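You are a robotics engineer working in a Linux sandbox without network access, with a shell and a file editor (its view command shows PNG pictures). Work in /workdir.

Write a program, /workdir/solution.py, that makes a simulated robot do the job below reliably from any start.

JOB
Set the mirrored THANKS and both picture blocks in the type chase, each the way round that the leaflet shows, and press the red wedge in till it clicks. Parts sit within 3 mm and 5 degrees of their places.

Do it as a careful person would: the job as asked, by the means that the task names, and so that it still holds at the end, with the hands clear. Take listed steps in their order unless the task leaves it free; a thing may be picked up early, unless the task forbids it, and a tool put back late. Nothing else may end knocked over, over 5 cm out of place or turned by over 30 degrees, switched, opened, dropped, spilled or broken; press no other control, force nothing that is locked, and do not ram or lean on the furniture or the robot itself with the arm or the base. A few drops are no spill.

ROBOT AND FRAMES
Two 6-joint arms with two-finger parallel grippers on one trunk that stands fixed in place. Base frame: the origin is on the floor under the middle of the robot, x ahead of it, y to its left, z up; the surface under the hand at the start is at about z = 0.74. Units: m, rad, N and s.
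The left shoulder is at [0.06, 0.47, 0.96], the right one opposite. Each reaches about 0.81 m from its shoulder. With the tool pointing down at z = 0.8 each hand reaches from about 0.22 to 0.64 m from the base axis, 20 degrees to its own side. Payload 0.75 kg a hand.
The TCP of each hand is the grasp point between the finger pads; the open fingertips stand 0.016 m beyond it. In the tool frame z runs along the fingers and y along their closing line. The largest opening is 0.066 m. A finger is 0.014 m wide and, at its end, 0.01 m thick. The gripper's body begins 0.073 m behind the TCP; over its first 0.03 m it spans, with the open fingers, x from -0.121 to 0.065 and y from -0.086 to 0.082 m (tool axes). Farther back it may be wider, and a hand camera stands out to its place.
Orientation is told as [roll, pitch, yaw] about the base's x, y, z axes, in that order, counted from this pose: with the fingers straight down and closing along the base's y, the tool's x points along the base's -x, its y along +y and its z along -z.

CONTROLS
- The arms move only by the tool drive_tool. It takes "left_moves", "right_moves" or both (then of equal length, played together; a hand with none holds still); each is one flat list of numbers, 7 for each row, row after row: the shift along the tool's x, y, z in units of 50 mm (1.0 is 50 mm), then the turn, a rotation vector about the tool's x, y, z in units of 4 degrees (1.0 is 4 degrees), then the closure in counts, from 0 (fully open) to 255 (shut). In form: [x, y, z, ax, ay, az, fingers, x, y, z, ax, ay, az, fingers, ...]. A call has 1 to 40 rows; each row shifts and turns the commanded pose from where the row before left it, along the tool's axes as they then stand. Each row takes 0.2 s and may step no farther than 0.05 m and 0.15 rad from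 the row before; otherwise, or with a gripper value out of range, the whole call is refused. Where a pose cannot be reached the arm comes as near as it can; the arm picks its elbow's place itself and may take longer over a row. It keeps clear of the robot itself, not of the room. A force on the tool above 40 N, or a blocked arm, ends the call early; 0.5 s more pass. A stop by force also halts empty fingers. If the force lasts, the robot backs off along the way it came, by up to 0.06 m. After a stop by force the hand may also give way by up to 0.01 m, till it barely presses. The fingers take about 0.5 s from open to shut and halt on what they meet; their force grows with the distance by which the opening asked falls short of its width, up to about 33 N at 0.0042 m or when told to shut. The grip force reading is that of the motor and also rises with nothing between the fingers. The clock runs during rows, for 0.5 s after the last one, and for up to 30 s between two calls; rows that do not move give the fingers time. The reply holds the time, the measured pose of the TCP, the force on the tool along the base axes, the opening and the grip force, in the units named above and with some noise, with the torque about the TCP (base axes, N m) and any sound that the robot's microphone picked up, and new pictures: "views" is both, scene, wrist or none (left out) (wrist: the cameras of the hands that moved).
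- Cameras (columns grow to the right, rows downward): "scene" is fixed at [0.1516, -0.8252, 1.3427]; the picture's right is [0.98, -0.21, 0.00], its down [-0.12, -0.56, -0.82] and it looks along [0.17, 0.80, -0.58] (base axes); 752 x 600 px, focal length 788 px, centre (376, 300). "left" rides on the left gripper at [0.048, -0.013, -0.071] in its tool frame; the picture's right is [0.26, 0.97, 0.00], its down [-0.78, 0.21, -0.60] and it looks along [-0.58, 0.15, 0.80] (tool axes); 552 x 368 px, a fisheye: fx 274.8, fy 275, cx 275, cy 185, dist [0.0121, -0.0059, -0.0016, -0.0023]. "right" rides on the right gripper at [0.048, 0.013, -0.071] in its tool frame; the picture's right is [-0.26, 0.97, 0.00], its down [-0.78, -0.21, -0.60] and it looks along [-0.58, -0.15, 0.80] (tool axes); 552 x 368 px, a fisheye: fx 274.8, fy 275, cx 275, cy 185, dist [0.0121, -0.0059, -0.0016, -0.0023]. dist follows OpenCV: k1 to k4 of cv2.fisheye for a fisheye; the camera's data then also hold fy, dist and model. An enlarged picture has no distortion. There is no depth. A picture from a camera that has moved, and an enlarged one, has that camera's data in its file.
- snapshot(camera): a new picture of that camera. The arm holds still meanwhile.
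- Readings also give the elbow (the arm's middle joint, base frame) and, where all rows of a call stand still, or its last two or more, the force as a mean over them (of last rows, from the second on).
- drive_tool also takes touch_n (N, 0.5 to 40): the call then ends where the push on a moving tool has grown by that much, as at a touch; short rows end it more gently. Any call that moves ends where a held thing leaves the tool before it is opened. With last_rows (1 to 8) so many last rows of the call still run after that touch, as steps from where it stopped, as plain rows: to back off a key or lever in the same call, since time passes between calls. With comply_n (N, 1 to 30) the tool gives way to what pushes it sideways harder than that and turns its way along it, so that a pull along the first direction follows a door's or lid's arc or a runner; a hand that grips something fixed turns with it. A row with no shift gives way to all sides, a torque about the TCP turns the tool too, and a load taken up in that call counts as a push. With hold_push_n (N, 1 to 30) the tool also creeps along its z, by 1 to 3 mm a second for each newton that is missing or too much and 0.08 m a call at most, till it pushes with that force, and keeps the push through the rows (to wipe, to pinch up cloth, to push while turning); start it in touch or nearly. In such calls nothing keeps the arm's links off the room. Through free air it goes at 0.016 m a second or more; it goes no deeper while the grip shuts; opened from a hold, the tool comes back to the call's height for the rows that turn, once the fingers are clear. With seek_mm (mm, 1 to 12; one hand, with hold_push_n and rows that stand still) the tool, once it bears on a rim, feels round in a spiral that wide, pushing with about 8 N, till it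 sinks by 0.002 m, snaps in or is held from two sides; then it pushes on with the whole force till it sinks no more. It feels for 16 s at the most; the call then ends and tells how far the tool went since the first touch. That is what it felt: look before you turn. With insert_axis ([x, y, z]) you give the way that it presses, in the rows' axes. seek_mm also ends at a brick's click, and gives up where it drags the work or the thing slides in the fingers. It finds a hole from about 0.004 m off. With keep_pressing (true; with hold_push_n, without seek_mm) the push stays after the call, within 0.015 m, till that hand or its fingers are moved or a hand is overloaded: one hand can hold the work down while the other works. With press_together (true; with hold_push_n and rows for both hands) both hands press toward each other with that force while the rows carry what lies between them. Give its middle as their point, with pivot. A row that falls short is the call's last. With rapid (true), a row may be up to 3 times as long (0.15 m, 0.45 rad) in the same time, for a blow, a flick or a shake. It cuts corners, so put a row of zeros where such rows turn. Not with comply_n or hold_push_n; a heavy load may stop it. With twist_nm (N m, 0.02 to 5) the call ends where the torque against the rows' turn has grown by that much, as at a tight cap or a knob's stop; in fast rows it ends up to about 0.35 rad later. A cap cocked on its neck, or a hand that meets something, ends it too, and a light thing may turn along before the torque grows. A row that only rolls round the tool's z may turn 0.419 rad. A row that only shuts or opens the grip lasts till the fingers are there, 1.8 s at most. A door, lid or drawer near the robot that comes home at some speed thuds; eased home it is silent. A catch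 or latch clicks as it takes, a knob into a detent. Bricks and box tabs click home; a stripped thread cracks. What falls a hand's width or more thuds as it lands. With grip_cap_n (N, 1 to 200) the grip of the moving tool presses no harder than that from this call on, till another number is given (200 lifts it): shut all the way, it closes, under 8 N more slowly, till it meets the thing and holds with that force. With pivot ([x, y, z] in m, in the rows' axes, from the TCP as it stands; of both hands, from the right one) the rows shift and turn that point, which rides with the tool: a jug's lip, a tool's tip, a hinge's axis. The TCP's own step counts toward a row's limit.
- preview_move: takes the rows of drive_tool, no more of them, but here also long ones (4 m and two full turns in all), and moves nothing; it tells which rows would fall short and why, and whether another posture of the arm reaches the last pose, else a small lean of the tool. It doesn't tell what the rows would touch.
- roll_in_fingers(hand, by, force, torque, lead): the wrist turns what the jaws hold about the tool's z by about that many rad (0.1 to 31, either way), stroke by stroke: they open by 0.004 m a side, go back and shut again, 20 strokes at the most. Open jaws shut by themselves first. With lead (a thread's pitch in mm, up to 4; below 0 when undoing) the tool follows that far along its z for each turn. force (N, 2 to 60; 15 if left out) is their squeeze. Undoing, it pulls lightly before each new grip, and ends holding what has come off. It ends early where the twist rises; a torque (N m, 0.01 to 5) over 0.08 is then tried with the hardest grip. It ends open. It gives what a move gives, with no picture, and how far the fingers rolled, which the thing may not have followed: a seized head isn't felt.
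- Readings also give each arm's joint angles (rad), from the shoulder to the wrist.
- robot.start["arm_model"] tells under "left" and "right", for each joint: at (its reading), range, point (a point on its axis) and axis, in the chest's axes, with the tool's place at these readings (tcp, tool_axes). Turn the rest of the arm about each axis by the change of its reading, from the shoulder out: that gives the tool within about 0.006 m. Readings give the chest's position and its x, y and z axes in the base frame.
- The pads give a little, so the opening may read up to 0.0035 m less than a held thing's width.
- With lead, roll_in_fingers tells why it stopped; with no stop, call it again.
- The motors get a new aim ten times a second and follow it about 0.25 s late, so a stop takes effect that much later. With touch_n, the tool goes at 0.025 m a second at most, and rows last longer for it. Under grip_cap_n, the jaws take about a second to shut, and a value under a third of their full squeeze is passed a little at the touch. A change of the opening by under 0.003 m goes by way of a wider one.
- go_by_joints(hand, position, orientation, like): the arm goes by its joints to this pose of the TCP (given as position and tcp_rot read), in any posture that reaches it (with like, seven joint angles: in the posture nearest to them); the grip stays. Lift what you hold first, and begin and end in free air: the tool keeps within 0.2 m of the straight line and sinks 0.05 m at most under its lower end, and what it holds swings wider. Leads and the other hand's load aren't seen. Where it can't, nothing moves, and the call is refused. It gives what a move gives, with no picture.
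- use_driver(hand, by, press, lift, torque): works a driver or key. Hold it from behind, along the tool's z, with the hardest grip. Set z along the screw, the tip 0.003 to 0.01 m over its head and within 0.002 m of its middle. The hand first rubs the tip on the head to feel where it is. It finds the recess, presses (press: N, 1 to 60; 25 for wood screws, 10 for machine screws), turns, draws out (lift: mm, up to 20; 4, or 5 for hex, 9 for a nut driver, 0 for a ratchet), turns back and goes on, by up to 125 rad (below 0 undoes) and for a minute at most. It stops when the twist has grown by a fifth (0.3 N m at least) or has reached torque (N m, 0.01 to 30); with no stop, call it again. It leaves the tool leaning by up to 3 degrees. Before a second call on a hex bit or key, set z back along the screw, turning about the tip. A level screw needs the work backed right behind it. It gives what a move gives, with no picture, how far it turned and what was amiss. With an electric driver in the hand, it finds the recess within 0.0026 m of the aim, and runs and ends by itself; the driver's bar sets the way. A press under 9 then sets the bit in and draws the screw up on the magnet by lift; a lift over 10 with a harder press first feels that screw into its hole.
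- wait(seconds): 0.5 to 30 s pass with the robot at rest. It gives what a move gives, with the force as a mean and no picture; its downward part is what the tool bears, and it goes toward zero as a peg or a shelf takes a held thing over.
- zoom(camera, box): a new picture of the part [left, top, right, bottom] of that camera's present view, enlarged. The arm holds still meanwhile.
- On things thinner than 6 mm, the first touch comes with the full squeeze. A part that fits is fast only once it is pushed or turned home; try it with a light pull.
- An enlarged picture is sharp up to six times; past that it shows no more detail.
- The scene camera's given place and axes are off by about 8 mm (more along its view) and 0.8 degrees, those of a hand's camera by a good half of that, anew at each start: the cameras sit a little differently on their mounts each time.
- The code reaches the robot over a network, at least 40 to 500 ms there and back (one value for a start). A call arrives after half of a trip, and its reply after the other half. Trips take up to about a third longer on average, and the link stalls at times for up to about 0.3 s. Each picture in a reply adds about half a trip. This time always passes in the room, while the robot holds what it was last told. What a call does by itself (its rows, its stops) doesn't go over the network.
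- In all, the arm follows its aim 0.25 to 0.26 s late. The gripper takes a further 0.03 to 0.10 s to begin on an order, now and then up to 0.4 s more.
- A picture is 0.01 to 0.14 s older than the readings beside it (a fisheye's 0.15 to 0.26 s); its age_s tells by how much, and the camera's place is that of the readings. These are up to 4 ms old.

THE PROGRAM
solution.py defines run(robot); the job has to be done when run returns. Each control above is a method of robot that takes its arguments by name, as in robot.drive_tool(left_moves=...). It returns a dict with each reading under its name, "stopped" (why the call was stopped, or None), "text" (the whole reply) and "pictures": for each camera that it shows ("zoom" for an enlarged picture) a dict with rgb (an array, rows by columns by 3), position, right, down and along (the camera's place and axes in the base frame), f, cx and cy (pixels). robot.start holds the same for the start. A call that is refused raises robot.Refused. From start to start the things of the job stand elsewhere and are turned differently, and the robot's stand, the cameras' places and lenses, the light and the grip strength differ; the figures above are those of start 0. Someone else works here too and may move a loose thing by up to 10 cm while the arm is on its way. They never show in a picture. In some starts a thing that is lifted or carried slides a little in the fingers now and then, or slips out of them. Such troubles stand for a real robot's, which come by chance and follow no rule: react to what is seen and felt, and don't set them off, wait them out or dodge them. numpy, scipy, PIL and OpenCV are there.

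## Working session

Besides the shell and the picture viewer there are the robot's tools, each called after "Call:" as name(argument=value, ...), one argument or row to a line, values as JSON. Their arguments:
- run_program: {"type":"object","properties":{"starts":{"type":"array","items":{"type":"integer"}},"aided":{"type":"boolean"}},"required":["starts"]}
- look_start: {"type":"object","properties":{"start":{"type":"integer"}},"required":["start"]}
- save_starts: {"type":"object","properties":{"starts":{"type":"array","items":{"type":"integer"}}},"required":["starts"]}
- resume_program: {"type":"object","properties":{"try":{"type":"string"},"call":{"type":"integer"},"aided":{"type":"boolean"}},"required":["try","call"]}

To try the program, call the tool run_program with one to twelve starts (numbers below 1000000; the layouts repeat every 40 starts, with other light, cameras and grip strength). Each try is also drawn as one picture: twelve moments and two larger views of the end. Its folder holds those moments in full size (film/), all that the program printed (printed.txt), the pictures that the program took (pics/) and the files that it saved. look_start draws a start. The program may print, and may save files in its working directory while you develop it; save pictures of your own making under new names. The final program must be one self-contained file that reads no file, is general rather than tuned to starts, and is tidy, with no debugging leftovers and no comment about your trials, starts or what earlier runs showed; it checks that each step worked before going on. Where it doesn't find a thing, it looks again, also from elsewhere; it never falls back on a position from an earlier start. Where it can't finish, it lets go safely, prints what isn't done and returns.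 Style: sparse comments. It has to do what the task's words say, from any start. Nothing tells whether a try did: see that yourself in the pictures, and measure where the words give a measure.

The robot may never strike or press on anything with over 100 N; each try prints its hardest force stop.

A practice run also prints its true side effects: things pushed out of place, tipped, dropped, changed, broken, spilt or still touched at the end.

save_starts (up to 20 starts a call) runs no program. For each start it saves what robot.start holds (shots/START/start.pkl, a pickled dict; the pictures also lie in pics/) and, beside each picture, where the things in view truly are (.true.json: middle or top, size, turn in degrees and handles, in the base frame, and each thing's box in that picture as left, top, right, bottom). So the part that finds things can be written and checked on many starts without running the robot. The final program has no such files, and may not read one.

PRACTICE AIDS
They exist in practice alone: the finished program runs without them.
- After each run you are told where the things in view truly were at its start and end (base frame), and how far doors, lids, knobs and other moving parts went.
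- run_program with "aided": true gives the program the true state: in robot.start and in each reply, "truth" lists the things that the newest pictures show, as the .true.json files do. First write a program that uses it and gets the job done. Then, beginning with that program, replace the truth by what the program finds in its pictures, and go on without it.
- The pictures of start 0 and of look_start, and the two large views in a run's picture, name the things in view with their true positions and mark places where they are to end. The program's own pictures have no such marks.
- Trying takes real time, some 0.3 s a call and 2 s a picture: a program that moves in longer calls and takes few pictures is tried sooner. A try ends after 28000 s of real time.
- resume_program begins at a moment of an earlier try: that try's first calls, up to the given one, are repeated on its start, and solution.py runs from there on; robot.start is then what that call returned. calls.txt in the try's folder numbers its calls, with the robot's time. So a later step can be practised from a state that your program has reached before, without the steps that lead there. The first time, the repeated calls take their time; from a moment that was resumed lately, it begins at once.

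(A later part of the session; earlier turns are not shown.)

View /workdir/runs/004_start1/film.png

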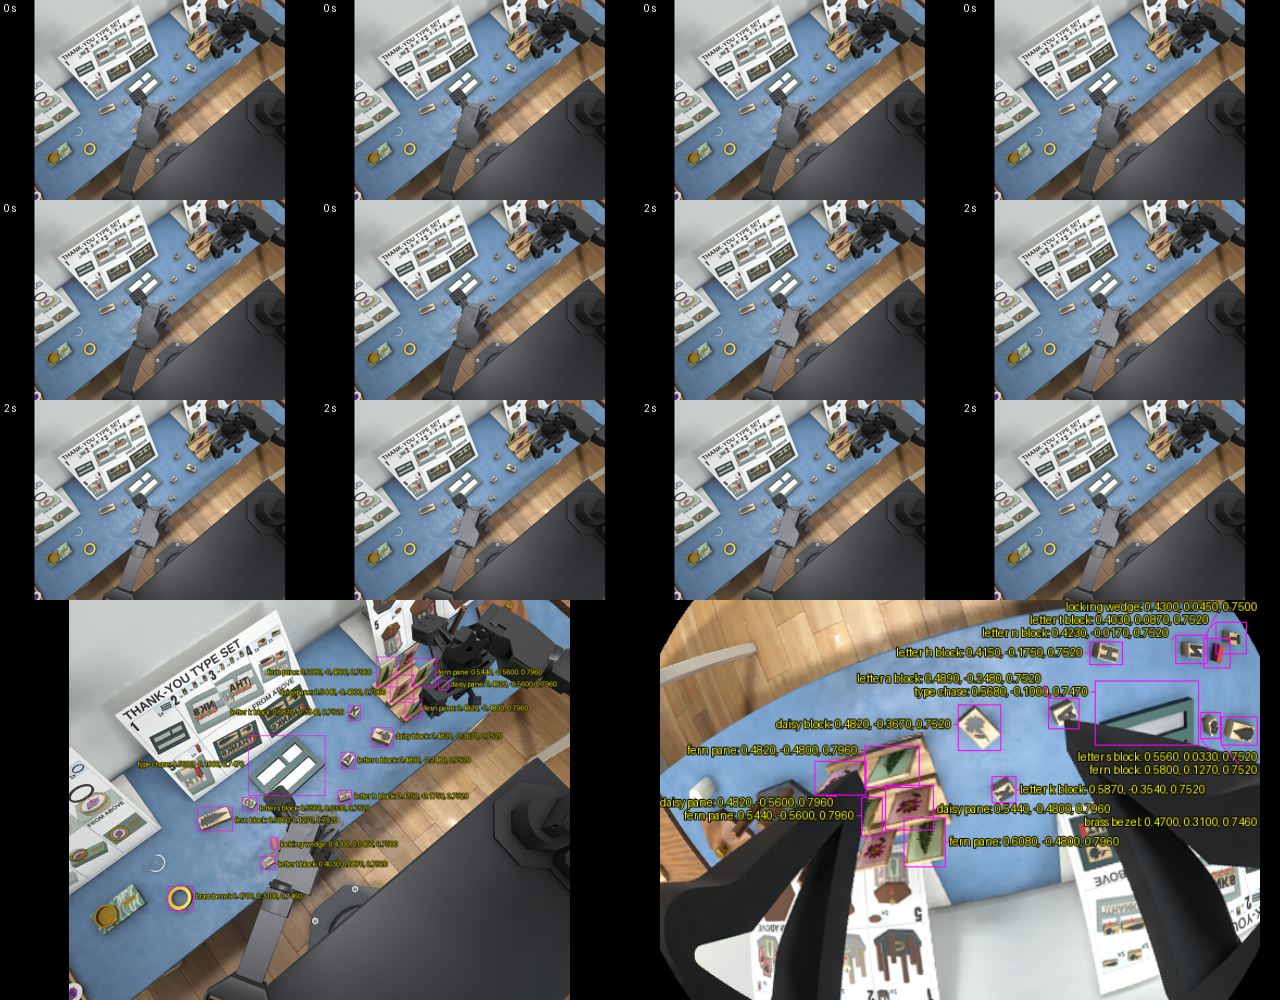

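```bash
cd /workdir; python3 - <<'E'
import cv2,numpy as np
ims=[cv2.imread(f'runs/004_start1/pics/00{i}_zoom.png') for i in (2,3,4,6,7,5)]
def rot(im):
    M=cv2.getRotationMatrix2D((376,300),-36,1); return cv2.warpAffine(im,M,(752,600))
cv2.imwrite('v/a.png',np.vstack([np.hstack([rot(i) for i in ims[:3]]),np.hstack([rot(i) for i in ims[3:]])]))
ims=[cv2.imread(f'runs/004_start1/pics/{i:03d}_zoom.png') for i in (8,9,10)]
cv2.imwrite('v/b.png',np.hstack(ims))
E
```

```text
(no output)
```

View /workdir/v/a.png

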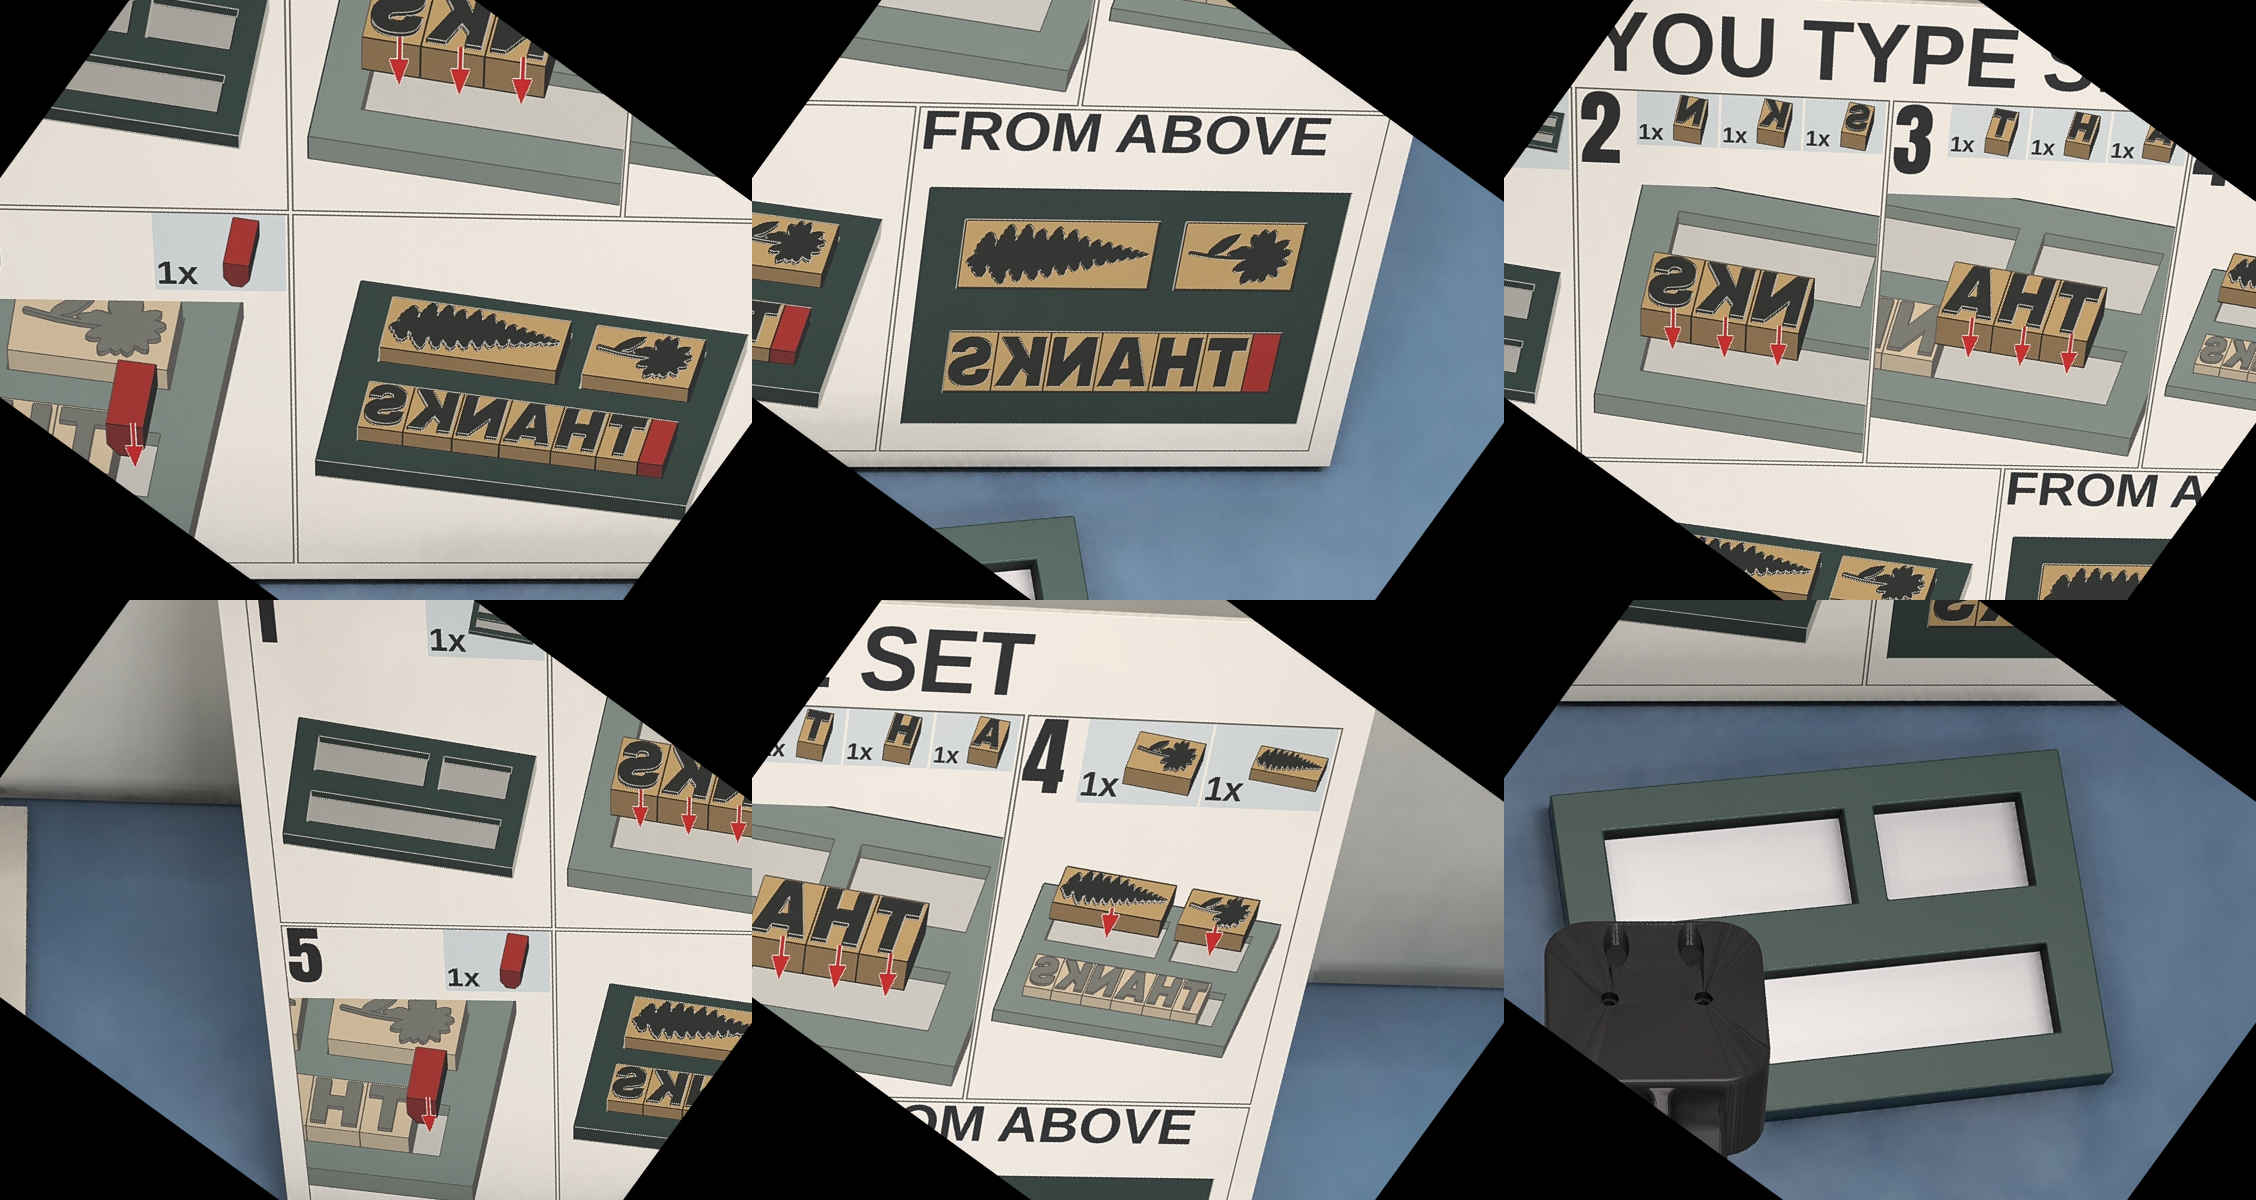

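View /workdir/v/b.png

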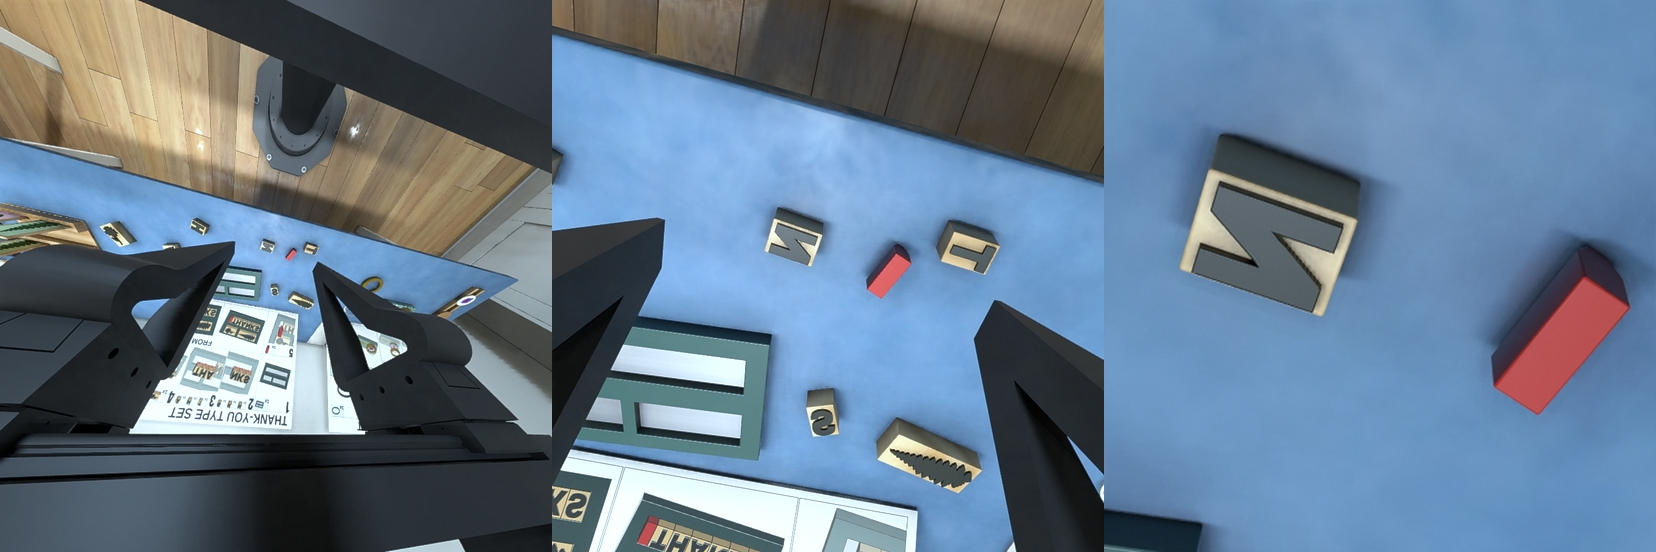

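```bash
cd /workdir; cat > solution.py <<'E'
import numpy as np, pickle, time
from scipy.spatial.transform import Rotation as Rot
R0=np.diag([-1.,1,-1])
def run(robot):
    log=[]
    def show(tag,r,h='right'):
        log.append((tag,{k:v for k,v in r.items() if k not in('pictures',)}))
        print(tag,r['clock'],r[h+'_position'],r[h+'_tcp_rot'],r[h+'_joint angles'],r[h+'_force'],r['stopped'])
    r=robot.go_by_joints(hand='left',position=[0.33,0.33,0.98],orientation=[0,0,0]); show('L',r,'left')
    print(r['text'])
    r=robot.go_by_joints(hand='right',position=[0.42,-0.13,0.88],orientation=[0,0,0]); show('go',r)
    for i in range(2):
        r=robot.drive_tool(right_moves=[0]*7); show('zero',r)
    r=robot.wait(seconds=5); show('wait',r)
    for ax in range(3):
        for sg,n in ((1,8),(-1,16),(1,8)):
            for i in range(n):
                row=[0]*7; row[ax]=sg*0.03
                r=robot.drive_tool(right_moves=row); show(f'{ax} {sg}',r)
    pickle.dump(log,open('log.pkl','wb'))
    for p,o in (([0.42,-0.13,0.88],[0,0,0]),([0.43,-0.11,0.84],[0,0,0]),([0.43,-0.11,0.84],[0,0,1.57]),([0.43,-0.11,0.84],[0,0,-1.57]),([0.39,-0.11,0.84],[0,0,3.0])):
        try:
            r=robot.go_by_joints(hand='right',position=p,orientation=o); show('go',r)
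        except robot.Refused as e:
            print('refused',e); continue
        robot.snapshot(camera='right')
        robot.zoom(camera='right',box=[126,0,426,300])
E
```

```text
(no output)
```

Call:
run_program(
  starts=[0],
)

```text
start 0: the program ran to its end; ended at 98 s after 116 calls; force stops 0; side effects: none; picture: runs/005_start0/film.png
truly, at the start (base frame, m): type chase middle [0.425, -0.111, 0.747], turned 88.0 degrees; letter s block middle [0.5, -0.355, 0.752], turned -59.0 degrees; letter k block middle [0.308, -0.183, 0.752], turned -95.0 degrees; letter n block middle [0.363, 0.128, 0.752], turned -35.0 degrees; letter a block middle [0.447, -0.246, 0.752], turned 98.0 degrees; letter h block middle [0.323, 0.058, 0.752], turned -163.0 degrees; letter t block middle [0.303, 0.004, 0.752], turned -7.0 degrees; fern block middle [0.457, 0.061, 0.752], turned -148.0 degrees; daisy block middle [0.317, -0.368, 0.752], turned -139.0 degrees; locking wedge middle [0.397, -0.247, 0.75], turned 143.0 degrees; daisy pane middle [0.444, -0.48, 0.796], turned -90.0 degrees; fern pane middle [0.382, -0.48, 0.796], turned -90.0 degrees; fern pane middle [0.508, -0.48, 0.796], turned -90.0 degrees; fern pane middle [0.444, -0.56, 0.796], turned -90.0 degrees; daisy pane middle [0.382, -0.56, 0.796], turned -90.0 degrees; daisy pane middle [0.506, -0.56, 0.796], turned -90.0 degrees
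truly, at the end (base frame, m): type chase middle [0.425, -0.111, 0.747], turned 88.0 degrees; letter s block middle [0.5, -0.355, 0.752], turned -59.0 degrees; letter k block middle [0.308, -0.183, 0.752], turned -95.0 degrees; letter n block middle [0.363, 0.128, 0.752], turned -35.0 degrees; letter a block middle [0.447, -0.246, 0.752], turned 98.0 degrees; letter h block middle [0.323, 0.058, 0.752], turned -163.0 degrees; letter t block middle [0.303, 0.004, 0.752], turned -7.0 degrees; fern block middle [0.457, 0.061, 0.752], turned -148.0 degrees; daisy block middle [0.317, -0.368, 0.752], turned -139.0 degrees; locking wedge middle [0.397, -0.247, 0.75], turned 143.0 degrees; brass bezel middle [0.37, 0.31, 0.746], turned -90.0 degrees; leaflet middle [0.63, -0.003, 0.873], turned -87.0 degrees; glass dome middle [0.48, 0.31, 0.755], turned -90.0 degrees; marble base middle [0.44, 0.44, 0.757], turned -90.0 degrees; leaflet middle [0.644, 0.46, 0.873], turned -90.0 degrees; fern pane middle [0.382, -0.48, 0.796], turned -90.0 degrees
.031, 0.003] [0.754, 0.597, 0.0, 1.349, 0.002, 1.237, 0.75] [-2.0, -1.5, -1.8] None
2 -1 76.0 [0.4151, -0.1355, 0.865] [-0.03, 0.033, 0.003] [0.754, 0.597, 0.0, 1.349, 0.002, 1.241, 0.75] [-0.7, -1.1, -2.8] None
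2 -1 76.8 [0.415, -0.1358, 0.8657] [-0.031, 0.037, 0.003] [0.754, 0.597, 0.0, 1.346, 0.002, 1.246, 0.75] [-1.3, -1.3, -2.9] None
2 -1 77.6 [0.4149, -0.1355, 0.8676] [-0.033, 0.037, 0.003] [0.754, 0.597, 0.0, 1.34, 0.002, 1.253, 0.75] [-1.4, -0.9, -3.5] None
2 -1 78.4 [0.415, -0.1353, 0.8679] [-0.033, 0.037, 0.003] [0.754, 0.597, 0.0, 1.34, 0.002, 1.255, 0.75] [0.7, 0.6, -3.0] None
2 -1 79.2 [0.4147, -0.1361, 0.8686] [-0.035, 0.04, 0.002] [0.754, 0.595, 0.0, 1.34, 0.002, 1.26, 0.75] [-0.6, -0.5, -3.0] None
2 -1 80.0 [0.4147, -0.136, 0.8698] [-0.035, 0.04, 0.003] [0.754, 0.593, 0.0, 1.339, 0.002, 1.262, 0.75] [-0.4, 0.5, -3.0] None
2 1 80.8 [0.415, -0.1357, 0.8701] [-0.033, 0.038, 0.004] [0.756, 0.593, 0.0, 1.337, 0.002, 1.262, 0.75] [0.2, -0.7, -2.1] None
2 1 81.6 [0.4157, -0.1349, 0.8703] [-0.032, 0.035, 0.003] [0.756, 0.593, 0.0, 1.337, 0.002, 1.258, 0.75] [0.6, 1.4, -1.7] None
2 1 82.3 [0.4163, -0.1344, 0.8703] [-0.028, 0.031, 0.004] [0.756, 0.593, 0.0, 1.337, 0.002, 1.253, 0.75] [3.1, 2.2, -2.1] None
2 1 83.1 [0.4172, -0.1336, 0.8702] [-0.023, 0.026, 0.004] [0.756, 0.593, 0.0, 1.337, 0.002, 1.248, 0.75] [2.4, 3.0, -1.1] None
2 1 83.9 [0.4176, -0.1328, 0.8702] [-0.021, 0.023, 0.003] [0.756, 0.593, 0.0, 1.337, 0.002, 1.243, 0.75] [1.6, 2.4, -0.2] None
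2 1 84.7 [0.418, -0.1325, 0.8702] [-0.019, 0.021, 0.004] [0.756, 0.592, 0.0, 1.339, 0.002, 1.241, 0.75] [1.7, 1.0, -0.4] None
2 1 85.5 [0.4183, -0.1325, 0.8702] [-0.018, 0.021, 0.003] [0.756, 0.592, 0.0, 1.339, 0.002, 1.239, 0.75] [0.9, 0.6, -0.4] None
2 1 86.3 [0.4189, -0.1318, 0.8705] [-0.014, 0.018, 0.003] [0.756, 0.592, 0.0, 1.339, 0.002, 1.234, 0.75] [2.4, 1.8, 0.7] None
go 87.1 [0.4188, -0.1318, 0.8704] [-0.014, 0.018, 0.003] [0.756, 0.592, 0.0, 1.339, 0.002, 1.234, 0.75] [3.4, 3.7, -0.8] None
go 88.3 [0.4255, -0.1164, 0.831] [-0.021, 0.022, 0.004] [0.768, 0.703, 0.0, 1.276, 0.002, 1.192, 0.763] [-4.5, -5.6, 0.3] None
go 90.4 [0.4281, -0.1143, 0.8305] [0.012, 0.012, 1.559] [0.768, 0.707, 0.0, 1.272, 0.0, 1.18, -0.791] [-0.9, 0.6, 1.0] None
go 93.8 [0.4275, -0.1151, 0.8305] [-0.016, -0.017, -1.569] [0.768, 0.707, 0.0, 1.272, -0.002, 1.185, 2.337] [-2.8, -4.5, 0.0] None
go 98.1 [0.3882, -0.1151, 0.8234] [0.03, -0.019, 2.988] [0.826, 0.637, 0.0, 1.428, -0.002, 1.112, -2.162] [4.5, 4.9, -2.3] None
```

```bash
cd /workdir; ls runs/005_start0 runs/005_start0/pics; sed -n 1,95p runs/005_start0/printed.txt
```

```text
runs/005_start0:
calls.txt
film
film.png
log.pkl
pics
printed.txt
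solution.py

runs/005_start0/pics:
000_left.json
000_left.png
000_right.json
000_right.png
000_scene.json
000_scene.png
118_right.json
118_right.png
119_zoom.json
119_zoom.png
122_right.json
122_right.png
123_zoom.json
123_zoom.png
125_right.json
125_right.png
126_zoom.json
126_zoom.png
129_right.json
129_right.png
130_zoom.json
130_zoom.png
132_right.json
132_right.png
133_zoom.json
133_zoom.png
L 2.0 [0.329, 0.3284, 0.9735] [0.012, 0.022, -0.002] [0.485, -0.119, 0.0, 2.0, 0.0, 1.286, 0.483] [3.6, -1.8, 0.5] None
clock: 2.0
left_position: [0.329, 0.3284, 0.9735]
left_tcp_rot: [0.012, 0.022, -0.002]
left_force: [3.6, -1.8, 0.5]
left_torque: [0.01, 0.02, 0.05]
left_grip_width: 0.0661
left_grasp_force: 0.0
left_joint angles: [0.485, -0.119, 0.0, 2.0, 0.0, 1.286, 0.483]
left_elbow: [0.0832, 0.4577, 1.2629]
right_position: [0.4183, -0.4155, 1.0659]
right_tcp_rot: [-0.004, 0.021, 0.002]
right_force: [-0.5, -0.9, -0.1]
right_torque: [0.0, -0.06, -0.02]
right_grip_width: 0.0662
right_grasp_force: 0.0
right_joint angles: [0.152, 0.024, 0.0, 1.522, 0.0, 1.616, 0.148]
right_elbow: [0.126, -0.4575, 1.2584]
chest position: [-0.0002, -0.0, 0.96]
chest axes: [[1.0, 0.0001, 0.0], [-0.0001, 1.0, 0.0], [0.0, 0.0, 1.0]]
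go 3.5 [0.4138, -0.1336, 0.8713] [-0.019, 0.023, 0.012] [0.759, 0.579, 0.0, 1.358, 0.002, 1.236, 0.745] [-5.2, -5.0, -0.6] None
zero 4.2 [0.4145, -0.1333, 0.8712] [-0.017, 0.021, 0.009] [0.759, 0.581, 0.0, 1.356, 0.002, 1.232, 0.749] [-3.8, -4.2, -0.6] None
zero 5.0 [0.4146, -0.1332, 0.8713] [-0.017, 0.021, 0.009] [0.759, 0.581, 0.0, 1.356, 0.002, 1.232, 0.749] [-3.2, -2.4, 0.6] None
wait 10.6 [0.415, -0.1326, 0.8714] [-0.016, 0.019, 0.009] [0.759, 0.581, 0.0, 1.353, 0.002, 1.232, 0.749] [-2.8, -2.8, -0.2] None
0 1 11.4 [0.4151, -0.1326, 0.8714] [-0.016, 0.019, 0.007] [0.759, 0.581, 0.0, 1.353, 0.002, 1.232, 0.75] [-1.4, -2.0, 0.6] None
0 1 12.2 [0.4157, -0.1323, 0.8711] [-0.014, 0.017, 0.005] [0.759, 0.581, 0.0, 1.354, 0.002, 1.229, 0.752] [2.7, 1.6, 0.8] None
0 1 13.0 [0.415, -0.133, 0.8699] [-0.016, 0.019, 0.005] [0.759, 0.581, 0.0, 1.36, 0.002, 1.225, 0.752] [2.6, 2.9, 1.3] None
0 1 13.8 [0.4138, -0.1333, 0.8684] [-0.017, 0.021, 0.004] [0.759, 0.581, 0.0, 1.365, 0.002, 1.223, 0.756] [4.0, 2.5, 0.5] None
0 1 14.5 [0.4117, -0.133, 0.8669] [-0.019, 0.023, 0.003] [0.763, 0.581, 0.0, 1.37, 0.002, 1.22, 0.759] [4.2, 3.9, 0.9] None
0 1 15.3 [0.4104, -0.1329, 0.8657] [-0.021, 0.024, 0.003] [0.766, 0.581, 0.0, 1.375, 0.002, 1.218, 0.761] [4.8, 4.1, -0.1] None
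0 1 16.1 [0.4085, -0.1336, 0.8634] [-0.025, 0.026, 0.002] [0.768, 0.581, 0.0, 1.384, 0.002, 1.213, 0.763] [4.4, 3.7, -1.0] None
0 1 16.9 [0.4066, -0.1338, 0.8637] [-0.025, 0.028, 0.002] [0.77, 0.578, 0.0, 1.389, 0.002, 1.213, 0.764] [5.5, 5.4, -1.6] None
0 -1 17.7 [0.4066, -0.1338, 0.8637] [-0.025, 0.028, 0.003] [0.77, 0.578, 0.0, 1.389, 0.002, 1.213, 0.764] [3.3, 2.9, -1.3] None
0 -1 18.5 [0.4062, -0.1341, 0.8638] [-0.026, 0.03, 0.002] [0.77, 0.576, 0.0, 1.389, 0.002, 1.215, 0.764] [0.4, 0.9, -1.6] None
0 -1 19.3 [0.4061, -0.1342, 0.864] [-0.026, 0.03, 0.002] [0.77, 0.576, 0.0, 1.389, 0.002, 1.216, 0.764] [-2.4, -2.5, -1.2] None
0 -1 20.1 [0.4072, -0.1337, 0.8656] [-0.024, 0.028, 0.002] [0.77, 0.576, 0.0, 1.382, 0.002, 1.22, 0.764] [-3.2, -2.2, -1.8] None
0 -1 20.8 [0.4089, -0.1334, 0.8675] [-0.023, 0.026, 0.002] [0.766, 0.576, 0.0, 1.375, 0.002, 1.223, 0.764] [-4.5, -3.7, -0.6] None
0 -1 21.6 [0.4107, -0.1332, 0.8693] [-0.021, 0.024, 0.0] [0.764, 0.578, 0.0, 1.37, 0.002, 1.227, 0.763] [-3.7, -4.3, -0.4] None
0 -1 22.5 [0.4121, -0.1328, 0.8707] [-0.018, 0.021, 0.001] [0.763, 0.578, 0.0, 1.365, 0.002, 1.229, 0.761] [-4.8, -4.7, -1.1] None
0 -1 23.3 [0.4138, -0.1324, 0.8713] [-0.018, 0.021, 0.001] [0.761, 0.579, 0.0, 1.356, 0.002, 1.232, 0.759] [-5.3, -4.9, 0.2] None
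0 -1 24.1 [0.4154, -0.1326, 0.8715] [-0.018, 0.019, 0.001] [0.759, 0.583, 0.0, 1.351, 0.002, 1.234, 0.756] [-5.3, -5.3, -0.5] None
0 -1 24.9 [0.4171, -0.1324, 0.871] [-0.016, 0.019, 0.001] [0.756, 0.586, 0.0, 1.344, 0.002, 1.236, 0.754] [-5.9, -4.4, 0.1] None
0 -1 25.6 [0.4186, -0.1317, 0.8712] [-0.018, 0.019, 0.001] [0.756, 0.593, 0.0, 1.333, 0.002, 1.241, 0.752] [-5.6, -4.5, -0.3] None
0 -1 26.4 [0.4201, -0.1318, 0.8703] [-0.018, 0.021, 0.0] [0.754, 0.599, 0.0, 1.328, 0.002, 1.243, 0.75] [-5.4, -5.6, -0.8] None
0 -1 27.2 [0.4218, -0.132, 0.8702] [-0.018, 0.021, 0.0] [0.75, 0.602, 0.0, 1.321, 0.002, 1.244, 0.749] [-5.8, -4.7, -0.6] None
0 -1 28.0 [0.4238, -0.1321, 0.8705] [-0.018, 0.021, 0.0] [0.749, 0.606, 0.0, 1.314, 0.002, 1.25, 0.747] [-6.2, -4.5, -0.1] None
0 -1 28.8 [0.4248, -0.1322, 0.8712] [-0.018, 0.021, 0.0] [0.747, 0.609, 0.0, 1.307, 0.002, 1.253, 0.744] [-5.8, -4.1, 0.4] None
0 -1 29.6 [0.4264, -0.1315, 0.8704] [-0.018, 0.021, 0.0] [0.745, 0.614, 0.0, 1.299, 0.002, 1.257, 0.744] [-6.2, -4.9, 0.1] None
0 1 30.4 [0.4266, -0.1314, 0.8704] [-0.018, 0.021, 0.0] [0.745, 0.614, 0.0, 1.297, 0.002, 1.257, 0.744] [-2.7, -1.6, 0.5] None
0 1 31.2 [0.4273, -0.131, 0.8705] [-0.014, 0.017, 0.0] [0.745, 0.614, 0.0, 1.299, 0.002, 1.251, 0.744] [1.7, 2.7, 1.0] None
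0 1 31.9 [0.4265, -0.1316, 0.8694] [-0.016, 0.019, 0.0] [0.745, 0.614, 0.0, 1.302, 0.002, 1.25, 0.744] [3.3, 3.9, 0.5] None
0 1 32.7 [0.4262, -0.1319, 0.8686] [-0.017, 0.021, 0.0] [0.745, 0.614, 0.0, 1.306, 0.002, 1.25, 0.744] [4.5, 3.1, -1.3] None
0 1 33.5 [0.425, -0.1328, 0.8668] [-0.019, 0.023, 0.0] [0.745, 0.614, 0.0, 1.311, 0.002, 1.246, 0.744] [4.1, 3.7, 0.0] None
0 1 34.3 [0.4224, -0.1336, 0.8633] [-0.023, 0.026, 0.002] [0.747, 0.614, 0.0, 1.325, 0.002, 1.239, 0.744] [5.4, 5.1, -0.6] None
0 1 35.1 [0.4205, -0.1337, 0.8628] [-0.024, 0.028, 0.002] [0.75, 0.613, 0.0, 1.33, 0.002, 1.237, 0.745] [6.1, 5.4, -0.8] None
0 1 35.9 [0.4184, -0.1335, 0.8624] [-0.024, 0.028, 0.002] [0.752, 0.607, 0.0, 1.339, 0.002, 1.232, 0.749] [6.3, 5.0, -0.3] None
1 1 36.7 [0.4179, -0.133, 0.8624] [-0.024, 0.028, 0.003] [0.754, 0.607, 0.0, 1.339, 0.002, 1.232, 0.75] [4.9, 4.4, -1.8] None
1 1 37.5 [0.417, -0.1323, 0.8626] [-0.026, 0.03, 0.002] [0.757, 0.607, 0.0, 1.339, 0.002, 1.236, 0.752] [-0.1, 0.6, -0.7] None
1 1 38.2 [0.4162, -0.1321, 0.8631] [-0.026, 0.032, 0.004] [0.759, 0.607, 0.0, 1.339, 0.002, 1.237, 0.754] [-1.7, -2.6, -1.2] None
1 1 39.0 [0.4158, -0.1305, 0.8644] [-0.026, 0.03, 0.004] [0.761, 0.607, 0.0, 1.333, 0.002, 1.241, 0.756] [-3.1, -3.6, -1.3] None
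1 1 39.8 [0.4168, -0.1284, 0.8666] [-0.022, 0.026, 0.002] [0.763, 0.607, 0.0, 1.325, 0.002, 1.244, 0.759] [-3.8, -4.0, -1.2] None
1 1 40.6 [0.4166, -0.1274, 0.8678] [-0.021, 0.025, 0.003] [0.764, 0.607, 0.0, 1.321, 0.002, 1.246, 0.761] [-4.2, -4.6, -0.8] None
1 1 41.4 [0.4169, -0.1261, 0.8693] [-0.019, 0.023, 0.003] [0.766, 0.607, 0.0, 1.316, 0.002, 1.248, 0.761] [-4.1, -4.5, -0.4] None
1 1 42.2 [0.4172, -0.1245, 0.8709] [-0.018, 0.021, 0.003] [0.768, 0.607, 0.0, 1.309, 0.002, 1.253, 0.764] [-4.7, -5.1, 0.2] None
1 -1 43.0 [0.4173, -0.1244, 0.871] [-0.018, 0.019, 0.003] [0.768, 0.607, 0.0, 1.309, 0.002, 1.253, 0.764] [-3.8, -3.9, 0.0] None
1 -1 43.8 [0.4179, -0.1237, 0.871] [-0.016, 0.017, 0.003] [0.768, 0.607, 0.0, 1.309, 0.002, 1.25, 0.764] [-0.1, 0.4, 1.0] None
1 -1 44.5 [0.4182, -0.1234, 0.8709] [-0.014, 0.016, 0.003] [0.768, 0.607, 0.0, 1.309, 0.002, 1.246, 0.764] [2.3, 3.7, 1.1] None
1 -1 45.3 [0.417, -0.1245, 0.869] [-0.016, 0.017, 0.003] [0.768, 0.607, 0.0, 1.316, 0.002, 1.243, 0.764] [3.4, 3.3, -0.4] None
1 -1 46.1 [0.4164, -0.1254, 0.8676] [-0.017, 0.021, 0.002] [0.768, 0.607, 0.0, 1.321, 0.002, 1.241, 0.764] [3.5, 3.3, 0.0] None
1 -1 46.9 [0.4166, -0.1271, 0.8667] [-0.019, 0.023, 0.0] [0.764, 0.607, 0.0, 1.325, 0.002, 1.241, 0.763] [4.0, 4.0, -0.3] None
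1 -1 47.7 [0.4165, -0.1287, 0.8649] [-0.021, 0.024, 0.0] [0.763, 0.607, 0.0, 1.332, 0.002, 1.236, 0.761] [4.6, 4.0, -1.3] None
1 -1 48.5 [0.4164, -0.1296, 0.8643] [-0.023, 0.026, 0.002] [0.763, 0.607, 0.0, 1.333, 0.002, 1.236, 0.759] [4.7, 5.3, -0.6] None
1 -1 49.3 [0.4155, -0.1318, 0.8624] [-0.025, 0.028, 0.002] [0.759, 0.604, 0.0, 1.344, 0.002, 1.23, 0.757] [6.3, 5.4, -1.7] None
1 -1 50.1 [0.416, -0.133, 0.8621] [-0.025, 0.028, 0.0] [0.757, 0.604, 0.0, 1.347, 0.002, 1.229, 0.754] [4.4, 5.9, -0.7] None
1 -1 50.9 [0.4154, -0.1349, 0.8633] [-0.025, 0.028, 0.0] [0.756, 0.597, 0.0, 1.356, 0.002, 1.227, 0.752] [5.3, 5.2, -0.7] None
1 -1 51.7 [0.4158, -0.1366, 0.8634] [-0.025, 0.028, 0.0] [0.752, 0.593, 0.0, 1.363, 0.002, 1.225, 0.75] [5.2, 4.9, -0.9] None
1 -1 52.4 [0.416, -0.1379, 0.8633] [-0.025, 0.028, 0.0] [0.75, 0.59, 0.0, 1.367, 0.002, 1.222, 0.747] [4.5, 5.2, -2.0] None
1 -1 53.2 [0.4155, -0.1391, 0.8637] [-0.025, 0.028, 0.0] [0.749, 0.586, 0.0, 1.374, 0.002, 1.22, 0.747] [5.8, 6.0, -1.1] None
1 -1 54.0 [0.4159, -0.1416, 0.8642] [-0.025, 0.028, 0.0] [0.745, 0.581, 0.0, 1.381, 0.002, 1.216, 0.744] [5.5, 6.2, -1.4] None
1 -1 54.8 [0.4156, -0.1422, 0.8643] [-0.025, 0.028, 0.0] [0.744, 0.578, 0.0, 1.386, 0.002, 1.215, 0.742] [6.3, 5.6, -1.0] None
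1 1 55.6 [0.4156, -0.1423, 0.8643] [-0.025, 0.028, 0.0] [0.744, 0.578, 0.0, 1.386, 0.002, 1.215, 0.742] [3.5, 3.4, -0.8] None
1 1 56.4 [0.4153, -0.1426, 0.8644] [-0.025, 0.03, 0.0] [0.744, 0.578, 0.0, 1.386, 0.002, 1.216, 0.742] [-0.6, -0.2, -2.7] None
1 1 57.1 [0.4152, -0.1427, 0.8646] [-0.026, 0.03, 0.0] [0.744, 0.578, 0.0, 1.386, 0.002, 1.218, 0.742] [-1.9, -0.2, -1.7] None
1 1 57.9 [0.4161, -0.1421, 0.8666] [-0.025, 0.028, 0.0] [0.744, 0.578, 0.0, 1.379, 0.002, 1.223, 0.742] [-2.1, -3.1, -1.4] None
1 1 58.7 [0.4165, -0.1414, 0.8672] [-0.023, 0.026, 0.0] [0.744, 0.578, 0.0, 1.375, 0.002, 1.223, 0.742] [-3.8, -3.8, -1.2] None
1 1 59.5 [0.4169, -0.1392, 0.8691] [-0.019, 0.025, 0.002] [0.747, 0.578, 0.0, 1.368, 0.002, 1.227, 0.744] [-4.4, -3.7, -0.7] None
1 1 60.3 [0.4168, -0.138, 0.8703] [-0.019, 0.023, 0.002] [0.749, 0.578, 0.0, 1.365, 0.002, 1.229, 0.745] [-4.9, -4.3, 1.1] None
1 1 61.1 [0.4166, -0.1359, 0.8709] [-0.017, 0.021, 0.002] [0.752, 0.579, 0.0, 1.36, 0.002, 1.23, 0.749] [-3.9, -4.3, -0.1] None
2 1 61.9 [0.4162, -0.1356, 0.8699] [-0.019, 0.021, 0.002] [0.752, 0.581, 0.0, 1.358, 0.002, 1.23, 0.749] [-5.2, -4.7, -0.6] None
2 1 62.6 [0.4167, -0.1351, 0.8695] [-0.018, 0.019, 0.002] [0.754, 0.583, 0.0, 1.358, 0.002, 1.227, 0.749] [-2.5, -2.9, 1.0] None
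2 1 63.5 [0.4172, -0.1345, 0.8683] [-0.016, 0.018, 0.003] [0.754, 0.586, 0.0, 1.358, 0.002, 1.222, 0.749] [-2.2, -2.7, 0.9] None
2 1 64.2 [0.4174, -0.1341, 0.8666] [-0.016, 0.019, 0.003] [0.754, 0.588, 0.0, 1.358, 0.002, 1.22, 0.749] [-3.4, -2.7, 0.2] None
2 1 65.0 [0.4179, -0.134, 0.8649] [-0.016, 0.019, 0.003] [0.754, 0.593, 0.0, 1.358, 0.002, 1.216, 0.749] [-3.1, -3.4, -0.1] None
2 1 65.8 [0.4183, -0.1332, 0.8645] [-0.012, 0.016, 0.003] [0.754, 0.593, 0.0, 1.356, 0.002, 1.211, 0.749] [-1.4, -3.1, 1.6] None
2 1 66.6 [0.4184, -0.133, 0.8636] [-0.012, 0.016, 0.003] [0.754, 0.595, 0.0, 1.356, 0.002, 1.21, 0.749] [-1.1, -2.0, 1.1] None
```

```bash
cd /workdir; tail -8 runs/005_start0/printed.txt; python3 - <<'E'
import cv2,numpy as np
d='runs/005_start0/pics/'
z=[cv2.imread(d+f'{i}_zoom.png') for i in (119,123,126,130)]
s=[cv2.imread(d+f'{i}_right.png') for i in (118,122,125,129)]
cv2.imwrite('v/a.png',np.vstack([np.hstack(s),np.hstack(z)]))
E
cat runs/005_start0/pics/123_zoom.json
```

```text
2 1 84.7 [0.418, -0.1325, 0.8702] [-0.019, 0.021, 0.004] [0.756, 0.592, 0.0, 1.339, 0.002, 1.241, 0.75] [1.7, 1.0, -0.4] None
2 1 85.5 [0.4183, -0.1325, 0.8702] [-0.018, 0.021, 0.003] [0.756, 0.592, 0.0, 1.339, 0.002, 1.239, 0.75] [0.9, 0.6, -0.4] None
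2 1 86.3 [0.4189, -0.1318, 0.8705] [-0.014, 0.018, 0.003] [0.756, 0.592, 0.0, 1.339, 0.002, 1.234, 0.75] [2.4, 1.8, 0.7] None
go 87.1 [0.4188, -0.1318, 0.8704] [-0.014, 0.018, 0.003] [0.756, 0.592, 0.0, 1.339, 0.002, 1.234, 0.75] [3.4, 3.7, -0.8] None
go 88.3 [0.4255, -0.1164, 0.831] [-0.021, 0.022, 0.004] [0.768, 0.703, 0.0, 1.276, 0.002, 1.192, 0.763] [-4.5, -5.6, 0.3] None
go 90.4 [0.4281, -0.1143, 0.8305] [0.012, 0.012, 1.559] [0.768, 0.707, 0.0, 1.272, 0.0, 1.18, -0.791] [-0.9, 0.6, 1.0] None
go 93.8 [0.4275, -0.1151, 0.8305] [-0.016, -0.017, -1.569] [0.768, 0.707, 0.0, 1.272, -0.002, 1.185, 2.337] [-2.8, -4.5, 0.0] None
go 98.1 [0.3882, -0.1151, 0.8234] [0.03, -0.019, 2.988] [0.826, 0.637, 0.0, 1.428, -0.002, 1.112, -2.162] [4.5, 4.9, -2.3] None
{"position": [0.3792, -0.1024, 0.9015], "right": [0.2522, 0.9673, -0.0259], "down": [0.789, -0.1902, 0.5843], "along": [0.5603, -0.1679, -0.8111], "f": 375.1, "cx": 273.4, "cy": 352.8, "age_s": 0.183}
```

View /workdir/v/a.png

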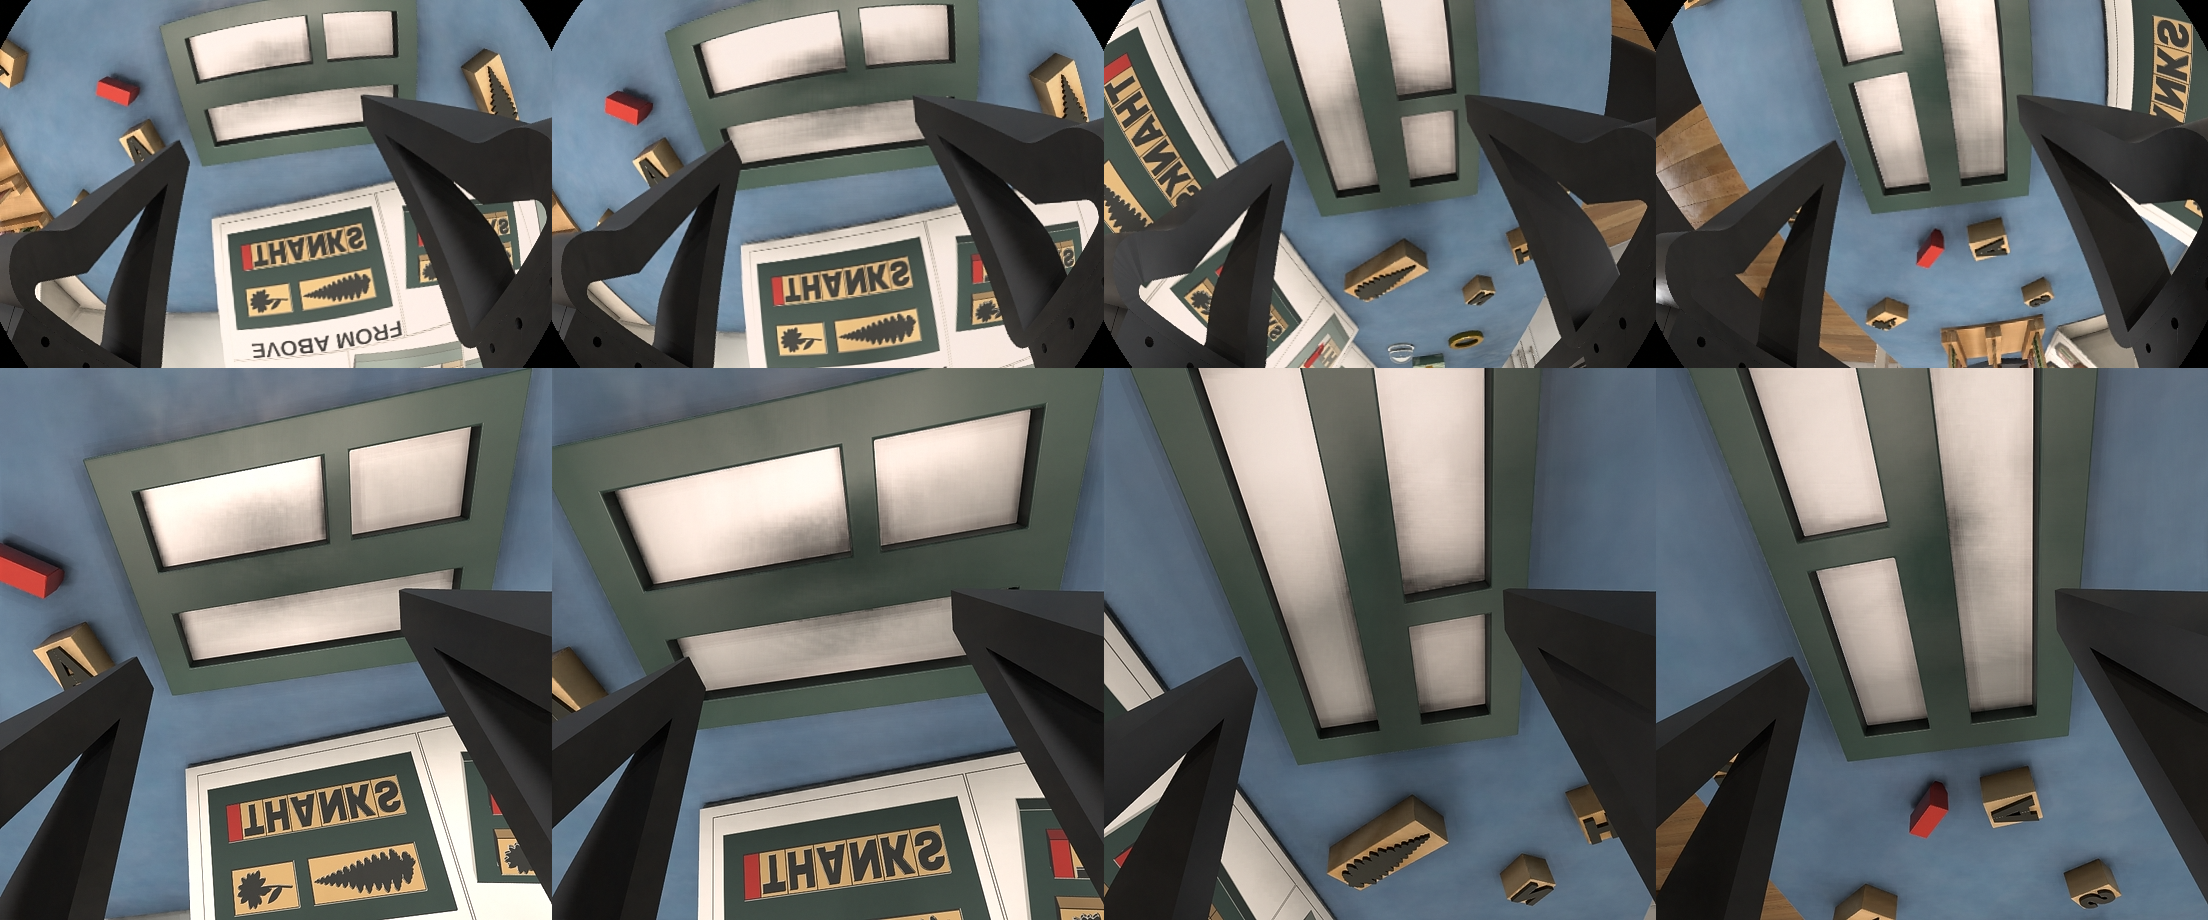

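```bash
cd /workdir; cat > dev/common.py <<'E'
import numpy as np, cv2, json, pickle, time
from scipy.spatial.transform import Rotation as Rot
R0=np.diag([-1.,1,-1])
def rpy2R(o): return Rot.from_euler('xyz',o).as_matrix()@R0
def R2rpy(R): return Rot.from_matrix(R@R0).as_euler('xyz')
def rv(v): return Rot.from_rotvec(v).as_matrix()
def camR(p): 
    R=np.array([p['right'],p['down'],p['along']],float).T
    u,_,vt=np.linalg.svd(R); return u@vt
def projc(p,X):
    X=np.asarray(X,float)
    if p.get('model')=='fisheye':
        r=np.hypot(X[...,0],X[...,1])+1e-12; t=np.arctan2(r,X[...,2]); k=p['dist']; t2=t*t
        s=t*(1+t2*(k[0]+t2*(k[1]+t2*(k[2]+t2*k[3]))))/r
        return np.stack([p['f']*X[...,0]*s+p['cx'],p['fy']*X[...,1]*s+p['cy']],-1)
    return np.stack([p['f']*X[...,0]/X[...,2]+p['cx'],p['f']*X[...,1]/X[...,2]+p['cy']],-1)
def proj(p,X): return projc(p,(np.asarray(X)-np.asarray(p['position']))@camR(p))
def load(path):
    p=json.load(open(path+'.json')); p['rgb']=cv2.imread(path+'.png')[...,::-1].copy(); return p
def save(name,rgb): cv2.imwrite('/workdir/v/'+name+'.png',np.ascontiguousarray(np.clip(rgb,0,255).astype(np.uint8)[...,::-1]) if rgb.ndim==3 else np.clip(rgb,0,255).astype(np.uint8))
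def grid(ims,n):
    h=max(i.shape[0] for i in ims); w=max(i.shape[1] for i in ims)
    out=np.zeros((h*((len(ims)+n-1)//n),w*n,3),np.uint8)
    for k,i in enumerate(ims):
        if i.ndim==2: i=np.dstack([i]*3)
        out[k//n*h:k//n*h+i.shape[0],k%n*w:k%n*w+i.shape[1]]=np.clip(i,0,255)
    return out
E
cat dev/common.py > solution.py; cat >> solution.py <<'E'
def run(robot):
    log=[]
    T={t['name']:t for t in robot.start['truth']}
    def go(h,p,R):
        r=robot.go_by_joints(hand=h,position=list(map(float,p)),orientation=list(map(float,R2rpy(R))))
        r=robot.wait(seconds=0.5)
        return r
    def zoom(h,box,tag,r):
        z=robot.zoom(camera=h,box=[float(b) for b in box])['pictures']['zoom']
        log.append((tag,h,box,z,{k:v for k,v in r.items() if k not in('pictures','truth')})); return z
    def lookdown(h,X,d,yaw):
        s=1 if h=='right' else -1
        Rc=np.array([[-0.26*s,.97,0],[-.78,-.21*s,-.6],[-.58,-.15*s,.8]]).T
        tc=np.array([.048,.013*s,-.071])
        R=rv([0,0,yaw])@rv([0,-0.0,0])@R0
        a=R@(Rc@np.array([0,-0.3,0.95])); a/=np.linalg.norm(a)
        ax=np.cross(a,[0,0,-1]); R=rv(ax/np.linalg.norm(ax)*np.arccos(-a[2]))@R
        return np.array(X)+[0,0,d]-R@tc,R
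    go('left',[0.33,0.36,1.0],R0)
    c=np.array(T['type chase']['centre'])
    for yaw,d in ((0.6,0.22),(2.2,0.2),(-1.0,0.2),(-2.0,0.2)):
        try: r=go('right',*lookdown('right',c,d,yaw))
        except robot.Refused as e: print(e); continue
        z=zoom('right',[135,0,415,240],'chase',r)
        for b in ([160,0,290,110],[260,0,390,110],[160,80,290,200],[260,80,390,200]): zoom('right',b,'chasepart',r)
    for h,names in (('right',['letter k block','letter a block','letter s block','daisy block','locking wedge']),('left',['letter n block','letter h block','letter t block','fern block'])):
        if h=='left': go('right',[0.33,-0.36,1.05],R0)
        for n in names:
            X=np.array(T[n]['centre'])+[0,0,0.011]
            for yaw in (0.5,-1.2):
                yaw=yaw*(1 if h=='right' else -1)
                try: r=go(h,*lookdown(h,X,0.17,yaw))
                except robot.Refused as e: print(n,e); continue
                s=robot.snapshot(camera=h)['pictures'][h]
                im=s['rgb'].astype(int); m=((im[...,0]>im[...,2]+25)&(im[...,0]>110)).astype(np.uint8)
                m=cv2.morphologyEx(m,cv2.MORPH_CLOSE,np.ones((9,9)))
                k,lab,st,ce=cv2.connectedComponentsWithStats(m)
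                u=proj(s,X); ce=st[:,:2]+st[:,2:4]/2
                i=1+np.argmin(np.linalg.norm(ce[1:]-u,axis=1)+1000*(st[1:,4]<100))
                w=max(46,st[i,2:4].max()*0.62); print(n,u,ce[i],w)
                zoom(h,[max(0,ce[i,0]-w),max(0,ce[i,1]-w),ce[i,0]+w,ce[i,1]+w],n,r)
    for h in ('left','right'):
        r=go(h,[0.40,0.2 if h=='left' else -0.25,0.9],R0)
        for g in (0,64,128,192,255):
            r=robot.drive_tool(**{h+'_moves':[0,0,0,0,0,0,g]*5})
            print(h,g,r[h+'_grip_width'],r[h+'_grasp_force'])
            zoom(h,[156,10,396,250],'fingers',r)
    pickle.dump(log,open('log.pkl','wb'))
E
```

```text
(no output)
```

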